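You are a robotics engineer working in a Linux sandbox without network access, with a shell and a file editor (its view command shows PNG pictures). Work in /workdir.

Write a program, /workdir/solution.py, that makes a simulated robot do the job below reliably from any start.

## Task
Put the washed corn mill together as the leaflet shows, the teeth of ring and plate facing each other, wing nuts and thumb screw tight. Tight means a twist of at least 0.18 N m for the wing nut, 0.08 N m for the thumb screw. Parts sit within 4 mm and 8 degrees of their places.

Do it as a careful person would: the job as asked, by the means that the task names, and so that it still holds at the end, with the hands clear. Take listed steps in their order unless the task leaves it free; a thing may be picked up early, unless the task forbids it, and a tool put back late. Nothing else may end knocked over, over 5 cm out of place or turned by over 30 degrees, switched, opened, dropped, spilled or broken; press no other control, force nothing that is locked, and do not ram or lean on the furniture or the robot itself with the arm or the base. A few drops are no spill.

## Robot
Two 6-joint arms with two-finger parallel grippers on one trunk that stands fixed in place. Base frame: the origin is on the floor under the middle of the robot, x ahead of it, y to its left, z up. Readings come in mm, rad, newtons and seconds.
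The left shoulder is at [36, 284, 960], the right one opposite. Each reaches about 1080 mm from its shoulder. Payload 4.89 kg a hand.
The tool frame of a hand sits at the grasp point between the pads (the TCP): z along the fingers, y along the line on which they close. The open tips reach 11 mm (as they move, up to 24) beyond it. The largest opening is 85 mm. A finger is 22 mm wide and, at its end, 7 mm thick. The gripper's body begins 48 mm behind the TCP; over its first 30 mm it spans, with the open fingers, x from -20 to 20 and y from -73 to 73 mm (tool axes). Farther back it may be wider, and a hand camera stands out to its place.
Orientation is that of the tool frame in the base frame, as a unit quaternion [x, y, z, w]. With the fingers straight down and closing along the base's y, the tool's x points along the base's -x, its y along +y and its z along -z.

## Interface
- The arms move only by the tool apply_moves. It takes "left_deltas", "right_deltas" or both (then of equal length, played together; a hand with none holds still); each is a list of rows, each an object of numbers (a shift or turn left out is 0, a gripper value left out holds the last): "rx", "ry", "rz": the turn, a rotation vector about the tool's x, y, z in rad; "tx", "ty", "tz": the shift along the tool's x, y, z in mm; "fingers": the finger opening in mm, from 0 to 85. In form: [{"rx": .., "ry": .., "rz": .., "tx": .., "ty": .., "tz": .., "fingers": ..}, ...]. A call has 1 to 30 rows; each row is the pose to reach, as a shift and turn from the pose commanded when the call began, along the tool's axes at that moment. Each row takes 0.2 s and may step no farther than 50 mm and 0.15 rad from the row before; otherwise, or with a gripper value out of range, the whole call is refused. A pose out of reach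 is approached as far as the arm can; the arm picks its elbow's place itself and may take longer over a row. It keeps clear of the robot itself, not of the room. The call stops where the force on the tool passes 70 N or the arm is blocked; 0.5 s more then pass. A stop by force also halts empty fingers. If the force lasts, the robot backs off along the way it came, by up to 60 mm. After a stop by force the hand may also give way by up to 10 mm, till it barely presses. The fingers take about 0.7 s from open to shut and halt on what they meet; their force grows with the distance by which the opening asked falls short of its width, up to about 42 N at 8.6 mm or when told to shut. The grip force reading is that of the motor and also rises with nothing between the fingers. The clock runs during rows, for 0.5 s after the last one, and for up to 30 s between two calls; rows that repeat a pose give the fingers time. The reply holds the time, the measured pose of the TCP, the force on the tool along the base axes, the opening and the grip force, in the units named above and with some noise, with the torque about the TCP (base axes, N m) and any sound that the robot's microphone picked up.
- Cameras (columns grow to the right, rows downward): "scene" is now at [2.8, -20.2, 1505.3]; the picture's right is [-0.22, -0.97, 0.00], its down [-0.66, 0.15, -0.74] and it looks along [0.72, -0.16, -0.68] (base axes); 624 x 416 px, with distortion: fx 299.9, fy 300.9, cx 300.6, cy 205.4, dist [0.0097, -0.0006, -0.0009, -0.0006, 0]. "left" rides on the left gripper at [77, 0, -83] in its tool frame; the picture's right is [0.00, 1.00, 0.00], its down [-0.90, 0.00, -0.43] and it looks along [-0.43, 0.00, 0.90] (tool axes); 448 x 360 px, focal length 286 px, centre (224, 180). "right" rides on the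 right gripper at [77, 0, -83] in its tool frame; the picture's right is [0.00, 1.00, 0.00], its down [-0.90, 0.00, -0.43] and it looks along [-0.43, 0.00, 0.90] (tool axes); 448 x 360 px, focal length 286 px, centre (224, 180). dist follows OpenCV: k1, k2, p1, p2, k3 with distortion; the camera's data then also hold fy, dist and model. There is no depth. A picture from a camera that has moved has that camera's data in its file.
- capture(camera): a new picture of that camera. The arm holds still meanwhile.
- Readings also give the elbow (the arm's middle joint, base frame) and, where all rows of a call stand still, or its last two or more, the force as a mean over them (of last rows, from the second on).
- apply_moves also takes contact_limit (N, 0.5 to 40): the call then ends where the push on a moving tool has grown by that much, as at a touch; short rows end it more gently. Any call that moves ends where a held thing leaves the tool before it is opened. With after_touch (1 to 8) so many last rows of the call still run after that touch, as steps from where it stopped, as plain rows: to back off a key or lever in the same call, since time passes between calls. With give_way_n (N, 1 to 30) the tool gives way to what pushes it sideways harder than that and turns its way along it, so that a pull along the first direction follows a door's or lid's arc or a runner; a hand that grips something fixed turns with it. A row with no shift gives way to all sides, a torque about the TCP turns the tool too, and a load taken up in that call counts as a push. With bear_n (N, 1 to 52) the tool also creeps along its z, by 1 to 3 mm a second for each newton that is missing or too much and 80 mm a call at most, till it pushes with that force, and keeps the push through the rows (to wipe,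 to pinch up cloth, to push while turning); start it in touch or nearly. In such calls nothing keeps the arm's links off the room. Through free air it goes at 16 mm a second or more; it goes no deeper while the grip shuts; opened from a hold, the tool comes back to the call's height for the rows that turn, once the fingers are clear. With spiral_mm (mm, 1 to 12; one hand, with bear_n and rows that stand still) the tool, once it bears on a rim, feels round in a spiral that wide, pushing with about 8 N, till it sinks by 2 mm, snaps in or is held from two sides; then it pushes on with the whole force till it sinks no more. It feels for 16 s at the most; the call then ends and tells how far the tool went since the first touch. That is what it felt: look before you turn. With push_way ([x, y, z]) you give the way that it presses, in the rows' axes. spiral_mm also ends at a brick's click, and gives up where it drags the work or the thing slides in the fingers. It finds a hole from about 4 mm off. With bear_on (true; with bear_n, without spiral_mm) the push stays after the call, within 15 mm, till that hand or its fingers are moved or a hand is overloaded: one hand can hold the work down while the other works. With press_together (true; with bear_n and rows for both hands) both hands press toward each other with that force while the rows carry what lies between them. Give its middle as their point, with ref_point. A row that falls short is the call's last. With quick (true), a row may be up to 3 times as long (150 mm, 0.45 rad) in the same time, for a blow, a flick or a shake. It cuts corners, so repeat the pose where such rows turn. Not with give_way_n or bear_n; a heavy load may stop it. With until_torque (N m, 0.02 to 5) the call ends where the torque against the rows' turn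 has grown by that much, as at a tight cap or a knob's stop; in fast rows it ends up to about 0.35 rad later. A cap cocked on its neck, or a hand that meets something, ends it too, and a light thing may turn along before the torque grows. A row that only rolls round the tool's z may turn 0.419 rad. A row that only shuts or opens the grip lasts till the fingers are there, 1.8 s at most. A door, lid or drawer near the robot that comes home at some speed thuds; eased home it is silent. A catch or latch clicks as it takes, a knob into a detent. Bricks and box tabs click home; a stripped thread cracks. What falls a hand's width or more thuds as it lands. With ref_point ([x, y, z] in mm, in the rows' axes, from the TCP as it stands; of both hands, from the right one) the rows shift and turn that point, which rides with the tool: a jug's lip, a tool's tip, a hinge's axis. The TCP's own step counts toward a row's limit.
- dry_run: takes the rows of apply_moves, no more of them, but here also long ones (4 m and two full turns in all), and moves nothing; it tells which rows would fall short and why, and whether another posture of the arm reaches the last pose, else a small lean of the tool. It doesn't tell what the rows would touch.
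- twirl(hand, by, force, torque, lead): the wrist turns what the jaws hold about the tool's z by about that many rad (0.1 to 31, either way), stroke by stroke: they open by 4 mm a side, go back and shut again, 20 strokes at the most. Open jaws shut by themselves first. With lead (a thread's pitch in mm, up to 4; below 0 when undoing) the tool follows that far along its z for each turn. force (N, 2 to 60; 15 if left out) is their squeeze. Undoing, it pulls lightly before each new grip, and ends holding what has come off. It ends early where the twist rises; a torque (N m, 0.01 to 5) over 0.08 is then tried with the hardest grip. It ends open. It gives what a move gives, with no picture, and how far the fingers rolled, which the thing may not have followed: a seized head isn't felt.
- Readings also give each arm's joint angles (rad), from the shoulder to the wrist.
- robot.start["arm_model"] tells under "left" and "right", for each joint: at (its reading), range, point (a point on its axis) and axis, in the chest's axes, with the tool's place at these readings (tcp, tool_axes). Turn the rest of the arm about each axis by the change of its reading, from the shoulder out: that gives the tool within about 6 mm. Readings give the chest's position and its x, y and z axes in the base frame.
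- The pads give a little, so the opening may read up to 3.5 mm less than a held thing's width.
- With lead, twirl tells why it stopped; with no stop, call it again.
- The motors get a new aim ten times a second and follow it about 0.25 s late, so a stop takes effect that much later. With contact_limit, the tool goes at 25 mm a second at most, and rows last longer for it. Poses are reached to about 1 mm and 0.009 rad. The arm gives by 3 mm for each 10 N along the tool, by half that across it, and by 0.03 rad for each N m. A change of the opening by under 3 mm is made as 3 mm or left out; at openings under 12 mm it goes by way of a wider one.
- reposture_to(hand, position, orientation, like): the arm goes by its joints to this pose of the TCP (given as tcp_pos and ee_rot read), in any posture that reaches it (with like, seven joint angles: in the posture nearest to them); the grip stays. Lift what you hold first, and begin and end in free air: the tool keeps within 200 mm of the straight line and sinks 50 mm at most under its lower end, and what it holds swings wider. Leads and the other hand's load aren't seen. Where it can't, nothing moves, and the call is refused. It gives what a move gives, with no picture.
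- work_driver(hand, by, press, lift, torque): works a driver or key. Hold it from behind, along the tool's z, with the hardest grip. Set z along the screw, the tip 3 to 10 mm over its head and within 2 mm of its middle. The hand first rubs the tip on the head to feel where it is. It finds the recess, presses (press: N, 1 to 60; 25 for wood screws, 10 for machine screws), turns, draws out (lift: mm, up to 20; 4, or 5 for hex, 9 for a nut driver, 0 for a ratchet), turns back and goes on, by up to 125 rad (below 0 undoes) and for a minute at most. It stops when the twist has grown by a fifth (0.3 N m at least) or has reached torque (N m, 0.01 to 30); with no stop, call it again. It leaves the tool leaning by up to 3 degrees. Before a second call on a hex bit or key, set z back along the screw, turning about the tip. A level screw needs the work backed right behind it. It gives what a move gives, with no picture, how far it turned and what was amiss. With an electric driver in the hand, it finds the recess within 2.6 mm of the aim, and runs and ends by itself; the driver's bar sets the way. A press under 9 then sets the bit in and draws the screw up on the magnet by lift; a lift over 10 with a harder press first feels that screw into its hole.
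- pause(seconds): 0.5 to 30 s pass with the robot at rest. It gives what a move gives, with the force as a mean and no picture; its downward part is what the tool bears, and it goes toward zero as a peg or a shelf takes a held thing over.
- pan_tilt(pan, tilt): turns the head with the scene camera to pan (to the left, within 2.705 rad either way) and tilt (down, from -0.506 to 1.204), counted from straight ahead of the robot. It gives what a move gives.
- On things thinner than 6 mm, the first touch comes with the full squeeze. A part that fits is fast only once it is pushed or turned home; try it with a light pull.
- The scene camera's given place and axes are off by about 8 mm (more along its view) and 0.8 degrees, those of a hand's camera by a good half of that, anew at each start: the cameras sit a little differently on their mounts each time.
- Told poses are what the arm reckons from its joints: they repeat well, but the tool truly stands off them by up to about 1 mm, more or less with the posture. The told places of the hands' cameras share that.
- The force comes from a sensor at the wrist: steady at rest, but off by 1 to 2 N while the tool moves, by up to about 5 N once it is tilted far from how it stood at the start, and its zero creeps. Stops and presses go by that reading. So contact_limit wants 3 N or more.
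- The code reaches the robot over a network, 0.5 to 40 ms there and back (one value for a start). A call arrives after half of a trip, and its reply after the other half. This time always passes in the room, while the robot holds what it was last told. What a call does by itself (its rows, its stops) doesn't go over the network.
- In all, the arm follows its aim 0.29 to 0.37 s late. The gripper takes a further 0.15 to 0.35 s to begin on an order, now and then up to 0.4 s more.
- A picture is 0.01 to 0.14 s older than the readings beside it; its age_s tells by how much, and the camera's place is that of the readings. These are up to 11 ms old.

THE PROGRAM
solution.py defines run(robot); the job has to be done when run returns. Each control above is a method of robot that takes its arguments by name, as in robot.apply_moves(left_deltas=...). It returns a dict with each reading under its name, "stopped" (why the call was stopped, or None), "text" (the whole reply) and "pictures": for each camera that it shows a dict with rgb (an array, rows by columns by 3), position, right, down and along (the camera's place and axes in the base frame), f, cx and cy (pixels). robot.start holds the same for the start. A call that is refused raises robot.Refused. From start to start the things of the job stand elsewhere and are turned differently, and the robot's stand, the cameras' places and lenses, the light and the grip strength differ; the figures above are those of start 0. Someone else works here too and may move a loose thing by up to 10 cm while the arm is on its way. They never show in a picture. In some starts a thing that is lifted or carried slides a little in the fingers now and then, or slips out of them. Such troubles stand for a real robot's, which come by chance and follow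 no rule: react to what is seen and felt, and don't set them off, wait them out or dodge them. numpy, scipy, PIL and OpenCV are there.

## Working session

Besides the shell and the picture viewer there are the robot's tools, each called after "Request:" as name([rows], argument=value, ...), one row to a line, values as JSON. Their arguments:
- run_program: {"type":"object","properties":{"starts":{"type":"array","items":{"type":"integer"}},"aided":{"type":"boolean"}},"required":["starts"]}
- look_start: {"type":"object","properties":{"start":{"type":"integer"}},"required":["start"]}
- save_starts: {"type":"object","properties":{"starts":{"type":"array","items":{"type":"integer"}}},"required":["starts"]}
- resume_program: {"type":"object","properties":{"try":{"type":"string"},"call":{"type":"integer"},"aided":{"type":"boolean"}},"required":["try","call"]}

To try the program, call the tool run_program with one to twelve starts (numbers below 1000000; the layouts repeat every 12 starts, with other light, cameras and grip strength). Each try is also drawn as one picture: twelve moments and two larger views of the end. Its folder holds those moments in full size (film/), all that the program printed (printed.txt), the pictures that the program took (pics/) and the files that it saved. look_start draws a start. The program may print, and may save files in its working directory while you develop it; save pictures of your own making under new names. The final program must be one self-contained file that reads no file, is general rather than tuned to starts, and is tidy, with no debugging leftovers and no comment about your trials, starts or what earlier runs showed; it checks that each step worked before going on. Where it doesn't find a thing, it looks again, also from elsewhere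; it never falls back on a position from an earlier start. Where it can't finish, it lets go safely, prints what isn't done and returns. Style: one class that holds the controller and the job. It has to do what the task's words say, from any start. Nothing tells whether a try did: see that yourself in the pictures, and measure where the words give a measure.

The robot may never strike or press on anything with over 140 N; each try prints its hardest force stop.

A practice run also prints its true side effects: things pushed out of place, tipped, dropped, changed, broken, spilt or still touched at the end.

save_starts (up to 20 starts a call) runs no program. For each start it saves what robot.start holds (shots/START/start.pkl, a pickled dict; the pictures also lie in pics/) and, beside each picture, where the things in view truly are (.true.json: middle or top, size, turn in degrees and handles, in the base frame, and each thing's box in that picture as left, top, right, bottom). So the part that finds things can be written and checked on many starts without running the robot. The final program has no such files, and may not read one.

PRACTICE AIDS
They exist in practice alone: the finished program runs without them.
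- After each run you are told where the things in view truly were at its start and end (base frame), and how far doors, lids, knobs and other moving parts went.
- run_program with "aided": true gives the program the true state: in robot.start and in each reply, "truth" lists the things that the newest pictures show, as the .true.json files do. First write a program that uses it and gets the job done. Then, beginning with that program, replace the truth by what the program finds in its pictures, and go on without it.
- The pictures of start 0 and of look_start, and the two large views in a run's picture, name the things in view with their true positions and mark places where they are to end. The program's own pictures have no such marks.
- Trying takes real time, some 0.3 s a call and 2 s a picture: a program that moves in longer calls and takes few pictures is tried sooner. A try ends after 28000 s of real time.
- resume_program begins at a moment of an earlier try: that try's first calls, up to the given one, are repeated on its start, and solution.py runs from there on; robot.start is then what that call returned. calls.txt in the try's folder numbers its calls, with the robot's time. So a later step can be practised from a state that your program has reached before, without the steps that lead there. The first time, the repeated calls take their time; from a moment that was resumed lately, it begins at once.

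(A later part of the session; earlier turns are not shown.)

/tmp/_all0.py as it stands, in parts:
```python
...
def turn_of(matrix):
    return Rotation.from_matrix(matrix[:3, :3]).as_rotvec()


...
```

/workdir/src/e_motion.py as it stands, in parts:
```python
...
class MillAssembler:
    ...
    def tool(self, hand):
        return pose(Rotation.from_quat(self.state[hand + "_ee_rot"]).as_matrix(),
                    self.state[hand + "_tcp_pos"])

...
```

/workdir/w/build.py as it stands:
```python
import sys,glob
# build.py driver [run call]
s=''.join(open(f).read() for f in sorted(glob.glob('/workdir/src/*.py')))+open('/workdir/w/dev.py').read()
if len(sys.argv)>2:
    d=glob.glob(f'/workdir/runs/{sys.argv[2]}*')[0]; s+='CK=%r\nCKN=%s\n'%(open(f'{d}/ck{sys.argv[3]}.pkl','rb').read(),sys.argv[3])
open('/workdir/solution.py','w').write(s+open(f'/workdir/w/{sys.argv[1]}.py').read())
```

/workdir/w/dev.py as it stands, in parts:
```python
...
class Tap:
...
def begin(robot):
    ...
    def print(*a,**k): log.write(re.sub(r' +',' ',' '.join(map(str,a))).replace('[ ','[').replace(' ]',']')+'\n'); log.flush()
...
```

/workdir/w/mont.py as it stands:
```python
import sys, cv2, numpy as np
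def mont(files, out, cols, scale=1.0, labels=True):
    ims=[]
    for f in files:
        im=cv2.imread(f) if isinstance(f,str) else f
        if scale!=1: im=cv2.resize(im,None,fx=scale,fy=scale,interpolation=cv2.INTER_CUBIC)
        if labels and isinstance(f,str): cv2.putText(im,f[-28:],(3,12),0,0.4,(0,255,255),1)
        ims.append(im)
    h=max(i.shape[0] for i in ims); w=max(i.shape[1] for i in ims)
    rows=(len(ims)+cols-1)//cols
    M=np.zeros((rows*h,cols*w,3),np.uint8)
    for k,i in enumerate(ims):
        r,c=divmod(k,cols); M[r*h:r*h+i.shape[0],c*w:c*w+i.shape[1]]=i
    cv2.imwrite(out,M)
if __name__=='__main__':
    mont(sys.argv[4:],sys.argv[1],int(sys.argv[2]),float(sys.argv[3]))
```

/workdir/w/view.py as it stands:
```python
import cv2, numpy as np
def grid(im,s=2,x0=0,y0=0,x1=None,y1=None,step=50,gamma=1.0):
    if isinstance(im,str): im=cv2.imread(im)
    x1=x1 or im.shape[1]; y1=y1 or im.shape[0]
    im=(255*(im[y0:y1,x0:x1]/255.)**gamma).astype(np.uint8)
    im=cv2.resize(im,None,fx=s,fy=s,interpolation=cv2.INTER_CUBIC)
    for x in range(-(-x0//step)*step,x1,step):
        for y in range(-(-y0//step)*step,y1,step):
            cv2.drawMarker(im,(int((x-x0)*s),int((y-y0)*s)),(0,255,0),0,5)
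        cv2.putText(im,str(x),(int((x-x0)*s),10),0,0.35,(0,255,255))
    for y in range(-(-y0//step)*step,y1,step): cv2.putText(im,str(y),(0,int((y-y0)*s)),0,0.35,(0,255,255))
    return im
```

View /workdir/start0/pics/000_scene.png

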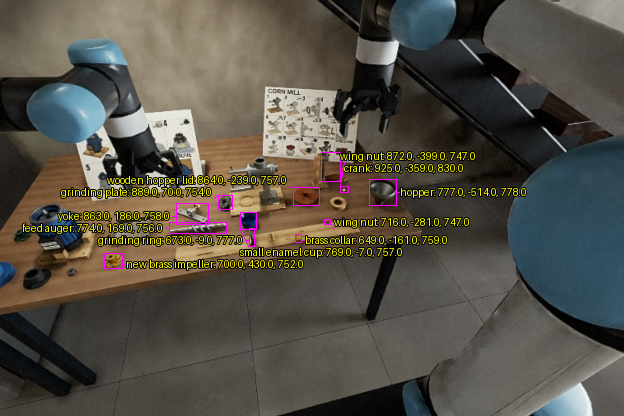

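```bash
cd /workdir && cat runs/014_start4/log.txt | head -80; ls runs/014_start4; cat runs/014_start6/log.txt | sed -n 15,80p; cat w/p1.py w/off.py | head -80
```

```text
left [0.64 0.65 0.62 0.65 0.61] [678.46 565.46 739.79 -0. 0. 0.79] [-0.1 -1.42 -2.76 -0.32 -0.38 0.29]
right [0.52 0.59 0.57] [678.86 565.42 740.05 -0. 0. 0.78] [-4.31 -1.8 2.04 0.24 -0.2 0.24]
found cup [0. 0.54 0.54 0.23] at [-120.5 150.5 18.8] up [0. -0. 1.] err [-0.7 -0.1 1.8]
found lid [0. 0.48 0.47 0.42] at [-84.7 -199.6 18.3] up [-0.01 0.02 1.] err [-0.1 0.3 1.3]
found crank [0.37] at [45.7 -328.1 89.8] up [0. 0.02 1.] err [-0.1 0.4 -0.1]
found hopper [0. 0.58 0.08 0.56 0.65] at [62.3 -167.4 37.4] up [-0. 0.01 1.] err [0.2 -0.1 -0.5]
found ring [0.49] at [-206.8 21.8 37.8] up [0. 1. 0.] err [0. -0.2 0.9]
found yoke [0. 0.12 0.64 0.24 0.65] at [63. 160.6 19.7] up [0.01 -0. 1.] err [-0.9 -0.4 1.7]
found auger [0. 0.08 0.39 0.35 0.39] at [-234.6 228. 19.4] up [1. -0.04 0.05] err [0.8 -2.9 -4.6]
found plate [0. 0.6 0.13 0.63] at [-190.2 -133.6 18.9] up [0.05 -0.05 1.] err [-0.5 0.5 -0.]
found spacer [0. 0.69 0. 0.69] at [-116.9 -381.2 13.9] up [1. -0.02 0.02] err [0.3 0. 1.]
found wing nut [0. 0.23 0.24 0.68 0.58 0.24] at [-125.8 -80.8 8.3] up [0. 1. -0.04] err [-0.2 0.4 1.3]
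found wing nut [0. 0.23 0.24 0.58 0.24 0.] at [-217.9 -74.7 16.7] up [0. 1. 0.03] err [-0.6 -0.3 1.7]
found thumb screw [0. 0.47 0.32 0. 0. 0.] at [-231.3 -395.4 6.4] up [0. 0.98 -0.2] err [0.4 0.1 0.5]
found collar [0. 0.6 0. 0.6 0. 0.] at [-120.2 66. 12.8] up [1. 0.03 0.02] err [-0.8 0.2 1.9]
== checkpoint 44 clock 83.9 cpu 25 pic 0
examined auger 2 0.4 at [-236.1 229.9 19.] up [1. -0.04 0.01] err [-1.7 -2.6 -5.]
 plan l 2.1 w14 ox0 d11.0 | lean15 az37 s1 c6.0 | lean0 az134 s1 c3.0
 pre-grasp 0.54 [2.57 0.55 -0.06] [-0.02 -0.01 -0.19]
 at grasp [-0.07 -0.65 -0.25 0. 0. 0.] [0.3 -1.2 0.5]
 closed 14 13.6 36.2 [0.9 -1.4 0.3]
 lifted 13.6 [0.2 -0.9 -3.2] [0.26 0.14 -0.05]
 in hand 0.7 [-1.1 -0.12 0.95] [-0. -0.55 -0.44] drift [0.13 -1.17 0.59] at [0.6 113.7 149.2] up [0.98 0.22 -0.02] err [1.9 -1.6 -0.7]
 in hand 0.66 [-0.12 -0.19 0.4] [0. 0.23 0.12] drift [-0.16 -0.97 0.46] at [-0.7 38.7 150.4] up [0.98 0.22 0.] err [2. -1.7 -1.6]
 before [-62.89 63.11 0.17] [0.3 -0.3 -3.1] plan diff [0.57 -0.68 -2.5 -0. 0.01 0.01]
[62] apply_moves stopped in row 15 (left hand): the force on the tool changed by as much as was asked; the commanded pose now lies on the row's line, as far along as the tool got
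 pushed [-40.59 41.71 0.47] [2.1 -1.1 -2.4]
 inspect 0.37 [0.7 58.04 -0.61] [-0.44 -0.44 -0.23] at [0.7 4.5 149.2] up [0.97 0.22 -0.01] err [-3.8 4.2 0.2]
== checkpoint 69 clock 148.6 cpu 27 pic 7
examined ring 2 0.48 at [-206.8 21.7 36.8] up [1. -0. -0.] err [0.1 -0.3 -0.2]
 plan l 5.5 w58 ox10 d7.0 | lean10 az135 s1 c6.0 | lean10 az134 s1 c0.7
 pre-grasp 0.73 [-0.12 0.2 0.04] [-0.08 -0.09 -0.25]
 at grasp [0.09 0.14 -0.06 -0. 0. 0.] [0.3 -0.8 0.2]
 closed 58 57.5 35.6 [0.9 -1. -0.2]
 lifted 57.5 [0.4 -1.1 -1.9] [0.13 0.04 -0.03]
 in hand 0.56 [0.54 -0.23 0.21] [0.06 0.54 0.09] drift [0.15 -0.26 0.52] at [-0. 56. 149.2] up [1. -0. -0.01] err [-0.7 0. -0.8]
 in hand 0.46 [-0.01 -0. 0.03] [0.01 0.06 0.14] drift [0.22 -0.13 0.2] at [-0.3 18.5 150.2] up [1. -0. 0.] err [-0.5 0.3 -0.8]
 before [-7.33 8.02 -0.] [0.3 -0.7 -1.3] plan diff [-0.05 0.23 -0.49 0. -0.01 -0.]
[87] apply_moves stopped in row 6 (left hand): the force on the tool changed by as much as was asked; the commanded pose now lies on the row's line, as far along as the tool got
 pushed [-0.53 0.42 0.2] [-0.9 0.1 -0.9]
 inspect 0.56 [-0.59 0.24 0.37] [0.07 0.07 0.16] at [-0.6 3.5 150.2] up [1. -0.01 0.] err [-0.1 -0.5 1.2]
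== checkpoint 94 clock 197.2 cpu 31 pic 14
examined plate 2 0.57 at [-190.1 -133.6 18.8] up [0.05 -0.06 1.] err [-0.4 0.6 -0.1]
 plan NONE
Traceback (most recent call last):
 File "solution.py", line 1749, in run
 if not p.fitted: m.fit(p); checkpoint(m)
 ~~~~~^^^
 File "solution.py", line 1671, in fit
 raise Setback("no plan")
<run_path>.Setback: no plan

cal.pkl
calls.txt
ck44.pkl
ck69.pkl
ck94.pkl
film
film.png
log.pkl
log.txt
pics
printed.txt
solution.py
v001_451_296.jpg
v002_447_302.jpg
v003_486_520.jpg
v004_458_520.jpg
v005_457_520.jpg
v006_453_301.jpg
v007_452_300.jpg
v008_455_301.jpg
v009_448_300.jpg
v010_455_406.jpg
v011_454_452.jpg
v012_454_452.jpg
v013_449_300.jpg
v014_450_300.jpg
v015_451_301.jpg
v016_452_301.jpg
found collar [0. 0.5 0.03 0. 0. 0.] at [-130.2 120. 11.2] up [1. -0. 0.01] err [-1.5 -0.2 0.5]
== checkpoint 45 clock 94.7 cpu 26 pic 0
examined auger 2 0.42 at [-55.9 319.1 16.1] up [1. -0.01 -0.02] err [-3.8 0.8 0.3]
 plan l 2.0 w14 ox0 d11.0 | lean1 az-2 s1 c4.1 | lean15 az179 s1 c3.0
 pre-grasp 0.66 [-0.3 0.02 0.04] [-0. -0.06 0.04]
 at grasp [-0.07 -0.19 -0.1 0. -0. 0.] [0. -0.3 -0.2]
 closed 14 13.7 21.1 [0. -0.2 0.]
 lifted 13.7 [0.1 -0.3 -2.8] [0.04 -0.14 -0.03]
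 in hand 0.66 [0.43 0.14 0.4] [0.05 -1.14 0.29] drift [-0. -1.04 0.12] at [-0.4 114.7 149.2] up [0.97 0.24 0.03] err [-0.7 -3.7 0.5]
 in hand 0.64 [-0.02 0.01 0.16] [0.04 -0.1 0.03] drift [-0.69 -0.73 -0.25] at [-0.5 39.2 149.3] up [0.97 0.24 0.01] err [-0.9 -3.3 0.5]
 before [-0.01 89.1 0.35] [0.1 -0.9 -1.7] plan diff [-0.13 0.7 1.35 -0.01 0.02 -0.01]
[66] apply_moves stopped in row 7 (left hand): the force on the tool changed by as much as was asked; the commanded pose now lies on the row's line, as far along as the tool got
 pushed [0.19 -0.7 0.55] [0. 0. -1.8]
 inspect 0.61 [0.38 0.24 -0.93] [-0.08 0. 0.06] at [0.4 -53.3 148.9] up [0.97 0.24 -0.] err [-0.2 -2.7 0.1]
== checkpoint 73 clock 178.1 cpu 28 pic 7
examined ring 2 0.41 at [-206.7 21.6 36.8] up [1. -0.01 -0.] err [-0.2 0.6 0.1]
 plan l 3.7 w58 ox10 d11.0 | lean0 az90 s1 c6.0 | lean15 az179 s1 c1.8
 pre-grasp 0.54 [-0.18 -0.01 -0.24] [-0.16 -0. -0.33]
 at grasp [-0.16 1.01 0.24 -0. -0. 0.] [0.1 -0.5 0.3]
 closed 58 57.7 21.1 [2. -0.3 2.3]
 lifted 57.7 [0.2 -0.2 -1.2] [0.04 0.02 -0.01]
 in hand 0.51 [0.05 0.52 -0.15] [-0.18 1.07 -0.01] drift [-0.3 -0.48 0.02] at [-0.6 56.9 149.5] up [0.97 0.24 -0.02] err [0. 0.5 -1.2]
 in hand 0.33 [0.43 0.27 0.15] [-0.08 1.7 -0.23] drift [0.01 -0.38 0.27] at [-0.7 18.1 149.2] up [0.97 0.24 -0.03] err [-0.1 0.6 -1.6]
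 before [-0.63 11.81 0.1] [0.4 -0.9 -0.2] plan diff [0.27 -0.52 -1.06 -0. -0.05 0.01]
[92] apply_moves stopped in row 6 (left hand): the force on the tool changed by as much as was asked; the commanded pose now lies on the row's line, as far along as the tool got
 pushed [0.47 0.31 -1.] [0.1 0. -2.4]
 inspect 0.64 [0.18 0.35 -1.03] [-1.15 0. -0.2] at [0.2 3.7 148.7] up [0.97 0.24 -0.02] err [-0.3 0.2 -0.1]
== checkpoint 100 clock 236.1 cpu 30 pic 14
examined plate 2 0.49 at [0.8 119.9 8.8] up [0.01 -0. 1.] err [-0.5 -0.5 0.]
 plan l 4.5 w24 ox-8 d7.0 | lean50 az90 s1 c6.0 | lean40 az89 s1 c4.7
 pre-grasp 0.39 [0.02 0.39 -0.65] [-0.01 -0.01 0.1]
 at grasp [0.49 0.16 0.26 0. -0. -0.] [-2.1 1.7 2.]
 closed 24 25.5 20.4 [-2. 0.5 3.2]
 lifted 25.5 [-2.1 1. 0.2] [0.09 -0.14 0.23]
 in hand 0.47 [-0.28 -0.16 1.7] [-0.06 1.44 -0.52] drift [-0.06 -0.71 0.29] at [-0.9 60.4 149.6] up [0. 1. 0.02] err [-0.3 -1. -0.2]
 before [0.37 40.39 0.] [-2. 0.9 0.2] plan diff [1.16 0.38 -0.97 0.01 -0.02 0.]
[119] apply_moves stopped in row 18 (left hand): the force on the tool changed by as much as was asked; the commanded pose now lies on the row's line, as far along as the tool got
 pushed [0.07 -0.91 -1.] [-1.9 2.4 -0.9]
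 inspect 0.62 [0.09 -0.27 -1.19] [-0.93 0. 0.36] at [0. 16.5 148.5] up [-0. 1. -0.02] err [-0.5 0. 0.7]
== checkpoint 128 clock 308.3 cpu 32 pic 20
examined collar 2 0.68 at [-129.9 119.9 10.5] up [1. 0. 0.03] err [-1.2 -0.3 -0.2]
 plan l 3.0 w21 ox-7 d7.0 | lean1 az22 s1 c3.9 | lean15 az179 s1 c3.9
 pre-grasp 0.55 [0.69 0.25 -0.22] [0.01 -0.04 1.1]
 at grasp [0.31 0.11 0.35 -0. -0. 0.] [-0.1 -0.2 0.5]
 closed 21.8 20.7 21.1 [-0.1 -0.1 0.7]
 lifted 20.7 [-0.3 0. -0.5] [0.01 -0.01 -0.03]
 in hand 0.65 [-0.79 0.06 1.1] [0. -2.39 0.34] drift [0.04 -0.52 0.26] at [0.4 60.2 149.] up [0.96 0.26 -0.05] err [0. -1.3 -0.7]
 before [-0.65 21.21 0.22] [0.5 -1. 0.8] plan diff [-0.17 0.13 -1.41 0. 0.04 -0.01]
[147] apply_moves stopped in row 10 (left hand): the force on the tool changed by as much as was asked; the commanded pose now lies on the row's line, as far along as the tool got
 pushed [0.05 -1.09 -1.38] [0.2 -0.3 -2.2]
 inspect 0.7 [-0.18 -0.39 -1.02] [-2.69 0.01 -1.49] at [-0.2 33.4 148.8] up [0.97 0.26 -0.05] err [-0.6 -0. 1.]
== checkpoint 154 clock 362.8 cpu 33 pic 26
examined yoke 2 0.56 at [-34.8 203.8 17.3] up [0. -0.01 1.] err [-1. -0.6 -0.5]
 plan l 1.3 w21 ox-2 d11.0 | lean10 az-96 s1 c6.0 | lean10 az89 s1 c6.0
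 pre-grasp 0.64 [0.34 -0.18 -0.4] [-0.04 0.07 0.06]
 at grasp [0.14 0.65 -0.38 0. 0. -0.] [0.5 -0.4 0.]
 closed 21.4 21.8 21.1 [0.6 -0.6 -0.1]
 lifted 21.8 [0.6 -0.5 -2.5] [0.11 0.06 0.]
 in hand 0.57 [0.03 0.65 -0.03] [0.2 1.02 0.1] drift [-0.13 -0.85 -0.49] at [0. 71.2 174.4] up [-0.01 0.02 1.] err [-0.3 -0.2 -0.4]
 before [0.65 -0.12 24.99] [-0.4 0.1 -0.8] plan diff [0.04 -0.26 0.25 -0. -0.02 -0.]
[170] apply_moves stopped in row 12 (left hand): the force on the tool changed by as much as was asked; the commanded pose now lies on the row's line, as far along as the tool got
 pushed [-0.15 0.28 0.79] [-1.3 0.1 1.6]
 inspect 0.64 [-0.64 -0.58 0.42] [0.88 -0.06 0.02] at [-0.7 71.6 144.4] up [0. 0.02 1.] err [-0. 0.1 0.6]
== checkpoint 177 clock 405.9 cpu 36 pic 32
exec(open('/workdir/w/off.py').read())
class Fake:
    start=pickle.load(open('/workdir/shots/0/start.pkl','rb'))
def world(k):
    d=pickle.load(open(f'/workdir/w/lay{k}.pkl','rb')); m=MillAssembler(Fake); m.bench=d['bench']; m.room=room_boxes(d['leaflet'])
    m.hands=['left'] if k==4 else list(HANDS); F=list(d['found'])
    for p in m.parts:
        i=[n for n,_ in F].index(p.kind.name); W=F.pop(i)[1]
        if k==8 and p.kind.name=='spacer': W=shift((-100,100,0))@W
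        pts=apply(W,p.kind.points); dz=(floor_under(m.bench,pts)-pts[:,2]).max()
        if p.kind.name=='ring': W=m.bench@RING_IN_RACK
        p.pose=shift(dz*Z)@W if dz>-3 else W
    return m
if __name__=='__main__':
  names=sys.argv[2].split(',') if len(sys.argv)>2 else None
  for k in map(int,sys.argv[1].split(',')):
    m=world(k)
    for p in m.parts:
        if names is None or p.kind.name[:4] in names:
            t=time.time(); m.map_obstacles(p)
            pl=m.plan_carry(m.lying_site(p.kind,p.pose),m.seat_site(p))
            print(k,p.kind.name[:5],tellp(pl),'%.0fs'%(time.time()-t),flush=True)
        p.pose=m.seat_of(p)[0]; p.fitted=True
import sys, glob, json, pickle, os, time
sys.path.insert(0,'/workdir/w')
src=''.join(open(f).read() for f in sorted(glob.glob('/workdir/src/*.py')))+open('/workdir/w/dev.py').read()
open(f'/tmp/_all{os.getpid()%4}.py','w').write(src)
exec(compile(src,f'/tmp/_all{os.getpid()%4}.py','exec'))
from mont import mont
from view import grid
def load_run(d):
    d=glob.glob(f'/workdir/runs/{d}*')[0]
    log=pickle.load(open(d+'/log.pkl','rb'))
    F=[f for f in sorted(glob.glob(d+'/pics/*.png'),key=lambda f:int(os.path.basename(f).split('_')[0])) if '/000_' not in f]
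    F=F[len(F)-len(log):]
    V=[]; cal=pickle.load(open(d+'/cal.pkl','rb')) if os.path.exists(d+'/cal.pkl') else {}
    TM=cal.get('told',{h:CAMERA_MOUNT for h in HANDS}); MM=cal.get('mount',TM)
    for e,f in zip(log,F):
        bgr=cv2.imread(f); v=make_view(dict(e['data'],rgb=bgr[...,::-1])); v.bgr=bgr; v.tag=e['tag']; v.e=e; v.file=f; v.n=e['n']
        if e['cam']!='scene':
            v.hand=e['cam']; v.opening=e['state'][v.hand+'_gripper_width']; v.tool=v.pose@inverse(TM[v.hand])
            v.mount=MM[v.hand]; v.bench=cal.get('bench'); v.pose=v.tool@v.mount
        V.append(v)
    return V

def draw(v,items,s=3,crop=None,size=None,blockers=(),gamma=1):
    """items: (shape, pose in base)"""
    ms=[outline(v,sh,inverse(v.pose)@T,blockers,most=900) for sh,T in items]
    px=np.vstack([m.pixels for m in ms])
    H,W=v.bgr.shape[:2]
    if crop is None:
        if len(ms[0].pixels)==0: return np.zeros((10,10,3),np.uint8)
        lo=np.maximum(ms[0].pixels.min(0)-12,0).astype(int); hi=np.minimum(ms[0].pixels.max(0)+12,(W,H)).astype(int)
    else: lo=np.array(crop[:2]);hi=np.array(crop[2:])
    if size: s=min(size[0]/(hi[0]-lo[0]),size[1]/(hi[1]-lo[1]))
    im=cv2.resize((255*(v.bgr[lo[1]:hi[1],lo[0]:hi[0]]/255.)**gamma).astype(np.uint8),None,fx=s,fy=s,interpolation=cv2.INTER_CUBIC)
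    for p in (px-lo+0.5)*s-0.5: cv2.circle(im,tuple((p*16).astype(int)),12,(0,255,0),-1,cv2.LINE_AA,4)
    return im
def set_mount(V,M):
    for v in V:
        if v.hand in M: v.mount=M[v.hand]; v.pose=v.tool@v.mount
def tune(build,P,pairs,steps=(1,0.5,0.25),keys=None,spread=0.8):
    """pairs: list of (view, pose in camera, blockers)"""
    def sc(P):
        sh=build(P); a=b=0
        for v,T,bl in pairs:
            m=outline(v,sh,T,bl,most=5000); a+=edge_support(v,m,spread)@m.lengths; b+=m.lengths.sum()
        return a/b
    best=sc(P)
    for st in steps:
        for k in keys or P:
            for sg in(1,-1):
                ok=False
                for _ in range(4):
                    Q=dict(P); Q[k]+=sg*st; s=sc(Q)
                    if s>best: best=s; P=Q; ok=True
                    else: break
                if ok: break
    return P,best
def ortho(v,T,plane_axis,val,ur,vr,s=4):
```

```bash
cd /workdir && grep -h "left the tool" runs/*/log.txt | head -3; cat > w/t8.py <<'EOF'

def run(robot):
    m=begin(robot); h='left'
    def go(**k):
        m.state=m.robot.apply_moves(left_deltas=[k,k]); T=m.tool(h); print(k,T[:3,3],Rotation.from_matrix(T[:3,:3]).as_euler('xyz',degrees=True),np.degrees(turn_of(T)))
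    go(tx=0)
    for i in range(8): go(tx=.25)
    for i in range(8): go(tz=-.25)
    for i in range(8): go(ry=.002)
    for i in range(6): go(rz=.002)
    for i in range(6): go(rx=.002)
    for i in range(4): go(tx=10.3); go(tx=-10.1)
    for i in range(4): go(ry=.052); go(ry=-.05)
EOF
python w/build.py t8 014_start6 177 && python -c "import solution"
```

```text
[277] apply_moves stopped in row 2 (left hand): the held thing left the tool; the commanded pose is now the measured one
[278] apply_moves stopped in row 1 (left hand): the held thing left the tool; the commanded pose is now the measured one
```

Request:
resume_program(try="014_start6", call=177, aided=true)

```text
start 6: the program ran to its end; ended at 461 s after 53 calls; force stops 0; side effects: none; picture: runs/021_start6/film.png
truly, at the start (base frame, mm): feed auger middle [828.0, 288.0, 756.0], turned 178.0 degrees; grinding ring middle [673.0, -9.0, 777.0], turned -90.0 degrees; grinding plate middle [881.0, 90.0, 749.0], turned -90.0 degrees; brass collar middle [751.0, 90.0, 751.0], turned 23.0 degrees; yoke middle [846.0, 174.0, 758.0], turned 84.0 degrees; nylon spacer middle [863.0, -343.0, 753.0], turned -106.0 degrees; crank middle [925.0, -359.0, 830.0], turned -90.0 degrees; hopper middle [753.0, -394.0, 778.0], turned -2.0 degrees; wooden hopper lid middle [925.0, -211.0, 757.0], turned 25.0 degrees; small enamel cup middle [780.0, 13.0, 757.0], turned -81.0 degrees; wing nut middle [981.0, -355.0, 747.0], turned 63.0 degrees; thumb screw middle [772.0, -253.0, 746.0], turned -61.0 degrees
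truly, at the end (base frame, mm): feed auger middle [880.0, -81.0, 889.0], turned -90.0 degrees; grinding ring middle [880.0, -27.0, 889.0], turned -90.0 degrees; grinding plate middle [880.0, -14.0, 888.0], turned -90.0 degrees; brass collar middle [880.0, 3.0, 888.0], turned -90.0 degrees; yoke middle [879.0, 41.0, 884.0], turned -90.0 degrees; nylon spacer middle [863.0, -343.0, 753.0], turned -106.0 degrees; crank middle [925.0, -359.0, 830.0], turned -90.0 degrees; hopper middle [753.0, -394.0, 778.0], turned -2.0 degrees; wooden hopper lid middle [925.0, -211.0, 757.0], turned 25.0 degrees; small enamel cup middle [780.0, 13.0, 757.0], turned -81.0 degrees; thumb screw middle [772.0, -253.0, 746.0], turned -61.0 degrees
```

```bash
cd /workdir && cat $(ls -d runs/* | tail -1)/log.txt
```

```text
{'tx': 0} [830.4 -20.3 996.4] [-149.09 -18.8 -11.99] [-148.61 8.76 -28.78]
{'tx': 0.25} [830.4 -20.3 996.4] [-149.09 -18.8 -11.99] [-148.61 8.76 -28.78]
{'tx': 0.25} [830.4 -20.3 996.4] [-149.09 -18.8 -11.99] [-148.61 8.76 -28.78]
{'tx': 0.25} [830.4 -20.3 996.4] [-149.09 -18.8 -11.99] [-148.61 8.76 -28.78]
{'tx': 0.25} [831.3 -20.1 996.4] [-149.09 -18.8 -11.99] [-148.61 8.76 -28.78]
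{'tx': 0.25} [831.3 -20.2 996.5] [-149.09 -18.8 -11.99] [-148.61 8.76 -28.78]
{'tx': 0.25} [831.3 -20.1 996.5] [-149.09 -18.8 -11.99] [-148.61 8.76 -28.78]
{'tx': 0.25} [831.3 -20.1 996.5] [-149.09 -18.8 -11.99] [-148.61 8.76 -28.78]
{'tx': 0.25} [831.3 -20.1 996.5] [-149.09 -18.8 -11.99] [-148.61 8.76 -28.78]
{'tz': -0.25} [831.2 -20.1 997.4] [-149.09 -18.8 -11.99] [-148.61 8.76 -28.78]
{'tz': -0.25} [831.2 -20.2 997.3] [-149.09 -18.8 -11.99] [-148.61 8.76 -28.78]
{'tz': -0.25} [831.2 -20.1 997.4] [-149.09 -18.8 -11.99] [-148.61 8.76 -28.78]
{'tz': -0.25} [831.2 -20.1 997.3] [-149.09 -18.8 -11.99] [-148.61 8.76 -28.78]
{'tz': -0.25} [831.4 -21.2 997.5] [-149.09 -18.8 -11.99] [-148.61 8.76 -28.78]
{'tz': -0.25} [831.3 -21.3 998.4] [-149.09 -18.8 -11.99] [-148.61 8.76 -28.78]
{'tz': -0.25} [831.3 -21.3 998.4] [-149.09 -18.8 -11.99] [-148.61 8.76 -28.78]
{'tz': -0.25} [831.3 -21.3 998.4] [-149.09 -18.8 -11.99] [-148.61 8.76 -28.78]
{'ry': 0.002} [831.3 -21.3 998.4] [-149.09 -18.8 -11.99] [-148.61 8.76 -28.78]
{'ry': 0.002} [831.3 -21.3 998.4] [-149.09 -18.8 -11.99] [-148.61 8.76 -28.78]
{'ry': 0.002} [831.3 -21.3 998.4] [-149.09 -18.8 -11.99] [-148.61 8.76 -28.78]
{'ry': 0.002} [831.2 -21.3 998.5] [-148.98 -19.25 -12.14] [-148.48 8.76 -29.42]
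{'ry': 0.002} [831.3 -21.3 998.3] [-148.98 -19.25 -12.14] [-148.48 8.76 -29.42]
{'ry': 0.002} [831.3 -21.3 998.4] [-148.98 -19.25 -12.14] [-148.48 8.76 -29.42]
{'ry': 0.002} [831.3 -21.3 998.4] [-148.98 -19.25 -12.14] [-148.48 8.76 -29.42]
{'ry': 0.002} [831.3 -21.3 998.4] [-148.98 -19.25 -12.14] [-148.48 8.76 -29.42]
{'rz': 0.002} [831.3 -21.2 998.4] [-149.01 -19.25 -12.62] [-148.54 9.39 -29.58]
{'rz': 0.002} [831.2 -21.2 998.4] [-149.01 -19.25 -12.62] [-148.54 9.39 -29.58]
{'rz': 0.002} [831.2 -21.3 998.4] [-149.01 -19.25 -12.62] [-148.54 9.39 -29.58]
{'rz': 0.002} [831.2 -21.3 998.4] [-149.01 -19.25 -12.62] [-148.54 9.39 -29.58]
{'rz': 0.002} [831.2 -21.3 998.4] [-149.01 -19.25 -12.62] [-148.54 9.39 -29.58]
{'rz': 0.002} [831.2 -21.3 998.4] [-149.01 -19.25 -12.62] [-148.54 9.39 -29.58]
{'rx': 0.002} [831.1 -21.3 998.2] [-148.57 -19.22 -13.06] [-148.13 9.84 -29.69]
{'rx': 0.002} [831.1 -21.2 998.1] [-148.57 -19.22 -13.06] [-148.13 9.84 -29.69]
{'rx': 0.002} [831.1 -21.2 998.1] [-148.57 -19.22 -13.06] [-148.13 9.84 -29.69]
{'rx': 0.002} [831.1 -21.2 998.1] [-148.57 -19.22 -13.06] [-148.13 9.84 -29.69]
{'rx': 0.002} [831.1 -21.2 998.1] [-148.57 -19.22 -13.06] [-148.13 9.84 -29.69]
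{'rx': 0.002} [831.1 -21.4 997.9] [-148.04 -19. -12.86] [-147.62 9.51 -29.31]
{'tx': 10.3} [840.7 -23.4 1001.9] [-148.03 -19.14 -12.78] [-147.6 9.35 -29.46]
{'tx': -10.1} [831.3 -21.7 998.6] [-148.03 -19.14 -12.78] [-147.6 9.35 -29.46]
{'tx': 10.3} [841. -22.8 1001.9] [-148.03 -19.14 -12.78] [-147.6 9.35 -29.46]
{'tx': -10.1} [831.7 -21.7 998.5] [-148.03 -19.14 -12.78] [-147.6 9.35 -29.46]
{'tx': 10.3} [841.3 -23.5 1001.7] [-148.04 -19. -12.86] [-147.62 9.51 -29.31]
{'tx': -10.1} [831.6 -21.2 998.1] [-148.03 -19.14 -12.78] [-147.6 9.35 -29.46]
{'tx': 10.3} [841. -23.5 1001.8] [-148.04 -19. -12.86] [-147.62 9.51 -29.31]
{'tx': -10.1} [832.7 -21.4 998.1] [-148.15 -19.16 -12.76] [-147.71 9.36 -29.48]
{'ry': 0.052} [832.3 -20.9 999.1] [-147.46 -21.66 -14.65] [-146.93 10.61 -33.38]
{'ry': -0.05} [831.7 -21. 998.9] [-148.08 -19.16 -13.14] [-147.66 9.82 -29.63]
{'ry': 0.052} [832. -21. 999.3] [-147.54 -21.61 -14.86] [-147.02 10.93 -33.4]
{'ry': -0.05} [832.4 -21.4 998.6] [-148. -19.67 -13.07] [-147.55 9.51 -30.26]
{'ry': 0.052} [832.2 -21.1 999.] [-147.34 -21.82 -14.97] [-146.82 10.92 -33.7]
{'ry': -0.05} [831.6 -21.5 998.7] [-147.97 -19.75 -13.22] [-147.51 9.67 -30.41]
{'ry': 0.052} [832.6 -21.5 998.6] [-147.34 -21.96 -14.89] [-146.81 10.76 -33.85]
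{'ry': -0.05} [832.5 -21.4 998.4] [-147.99 -19.64 -13.18] [-147.54 9.67 -30.26]
```

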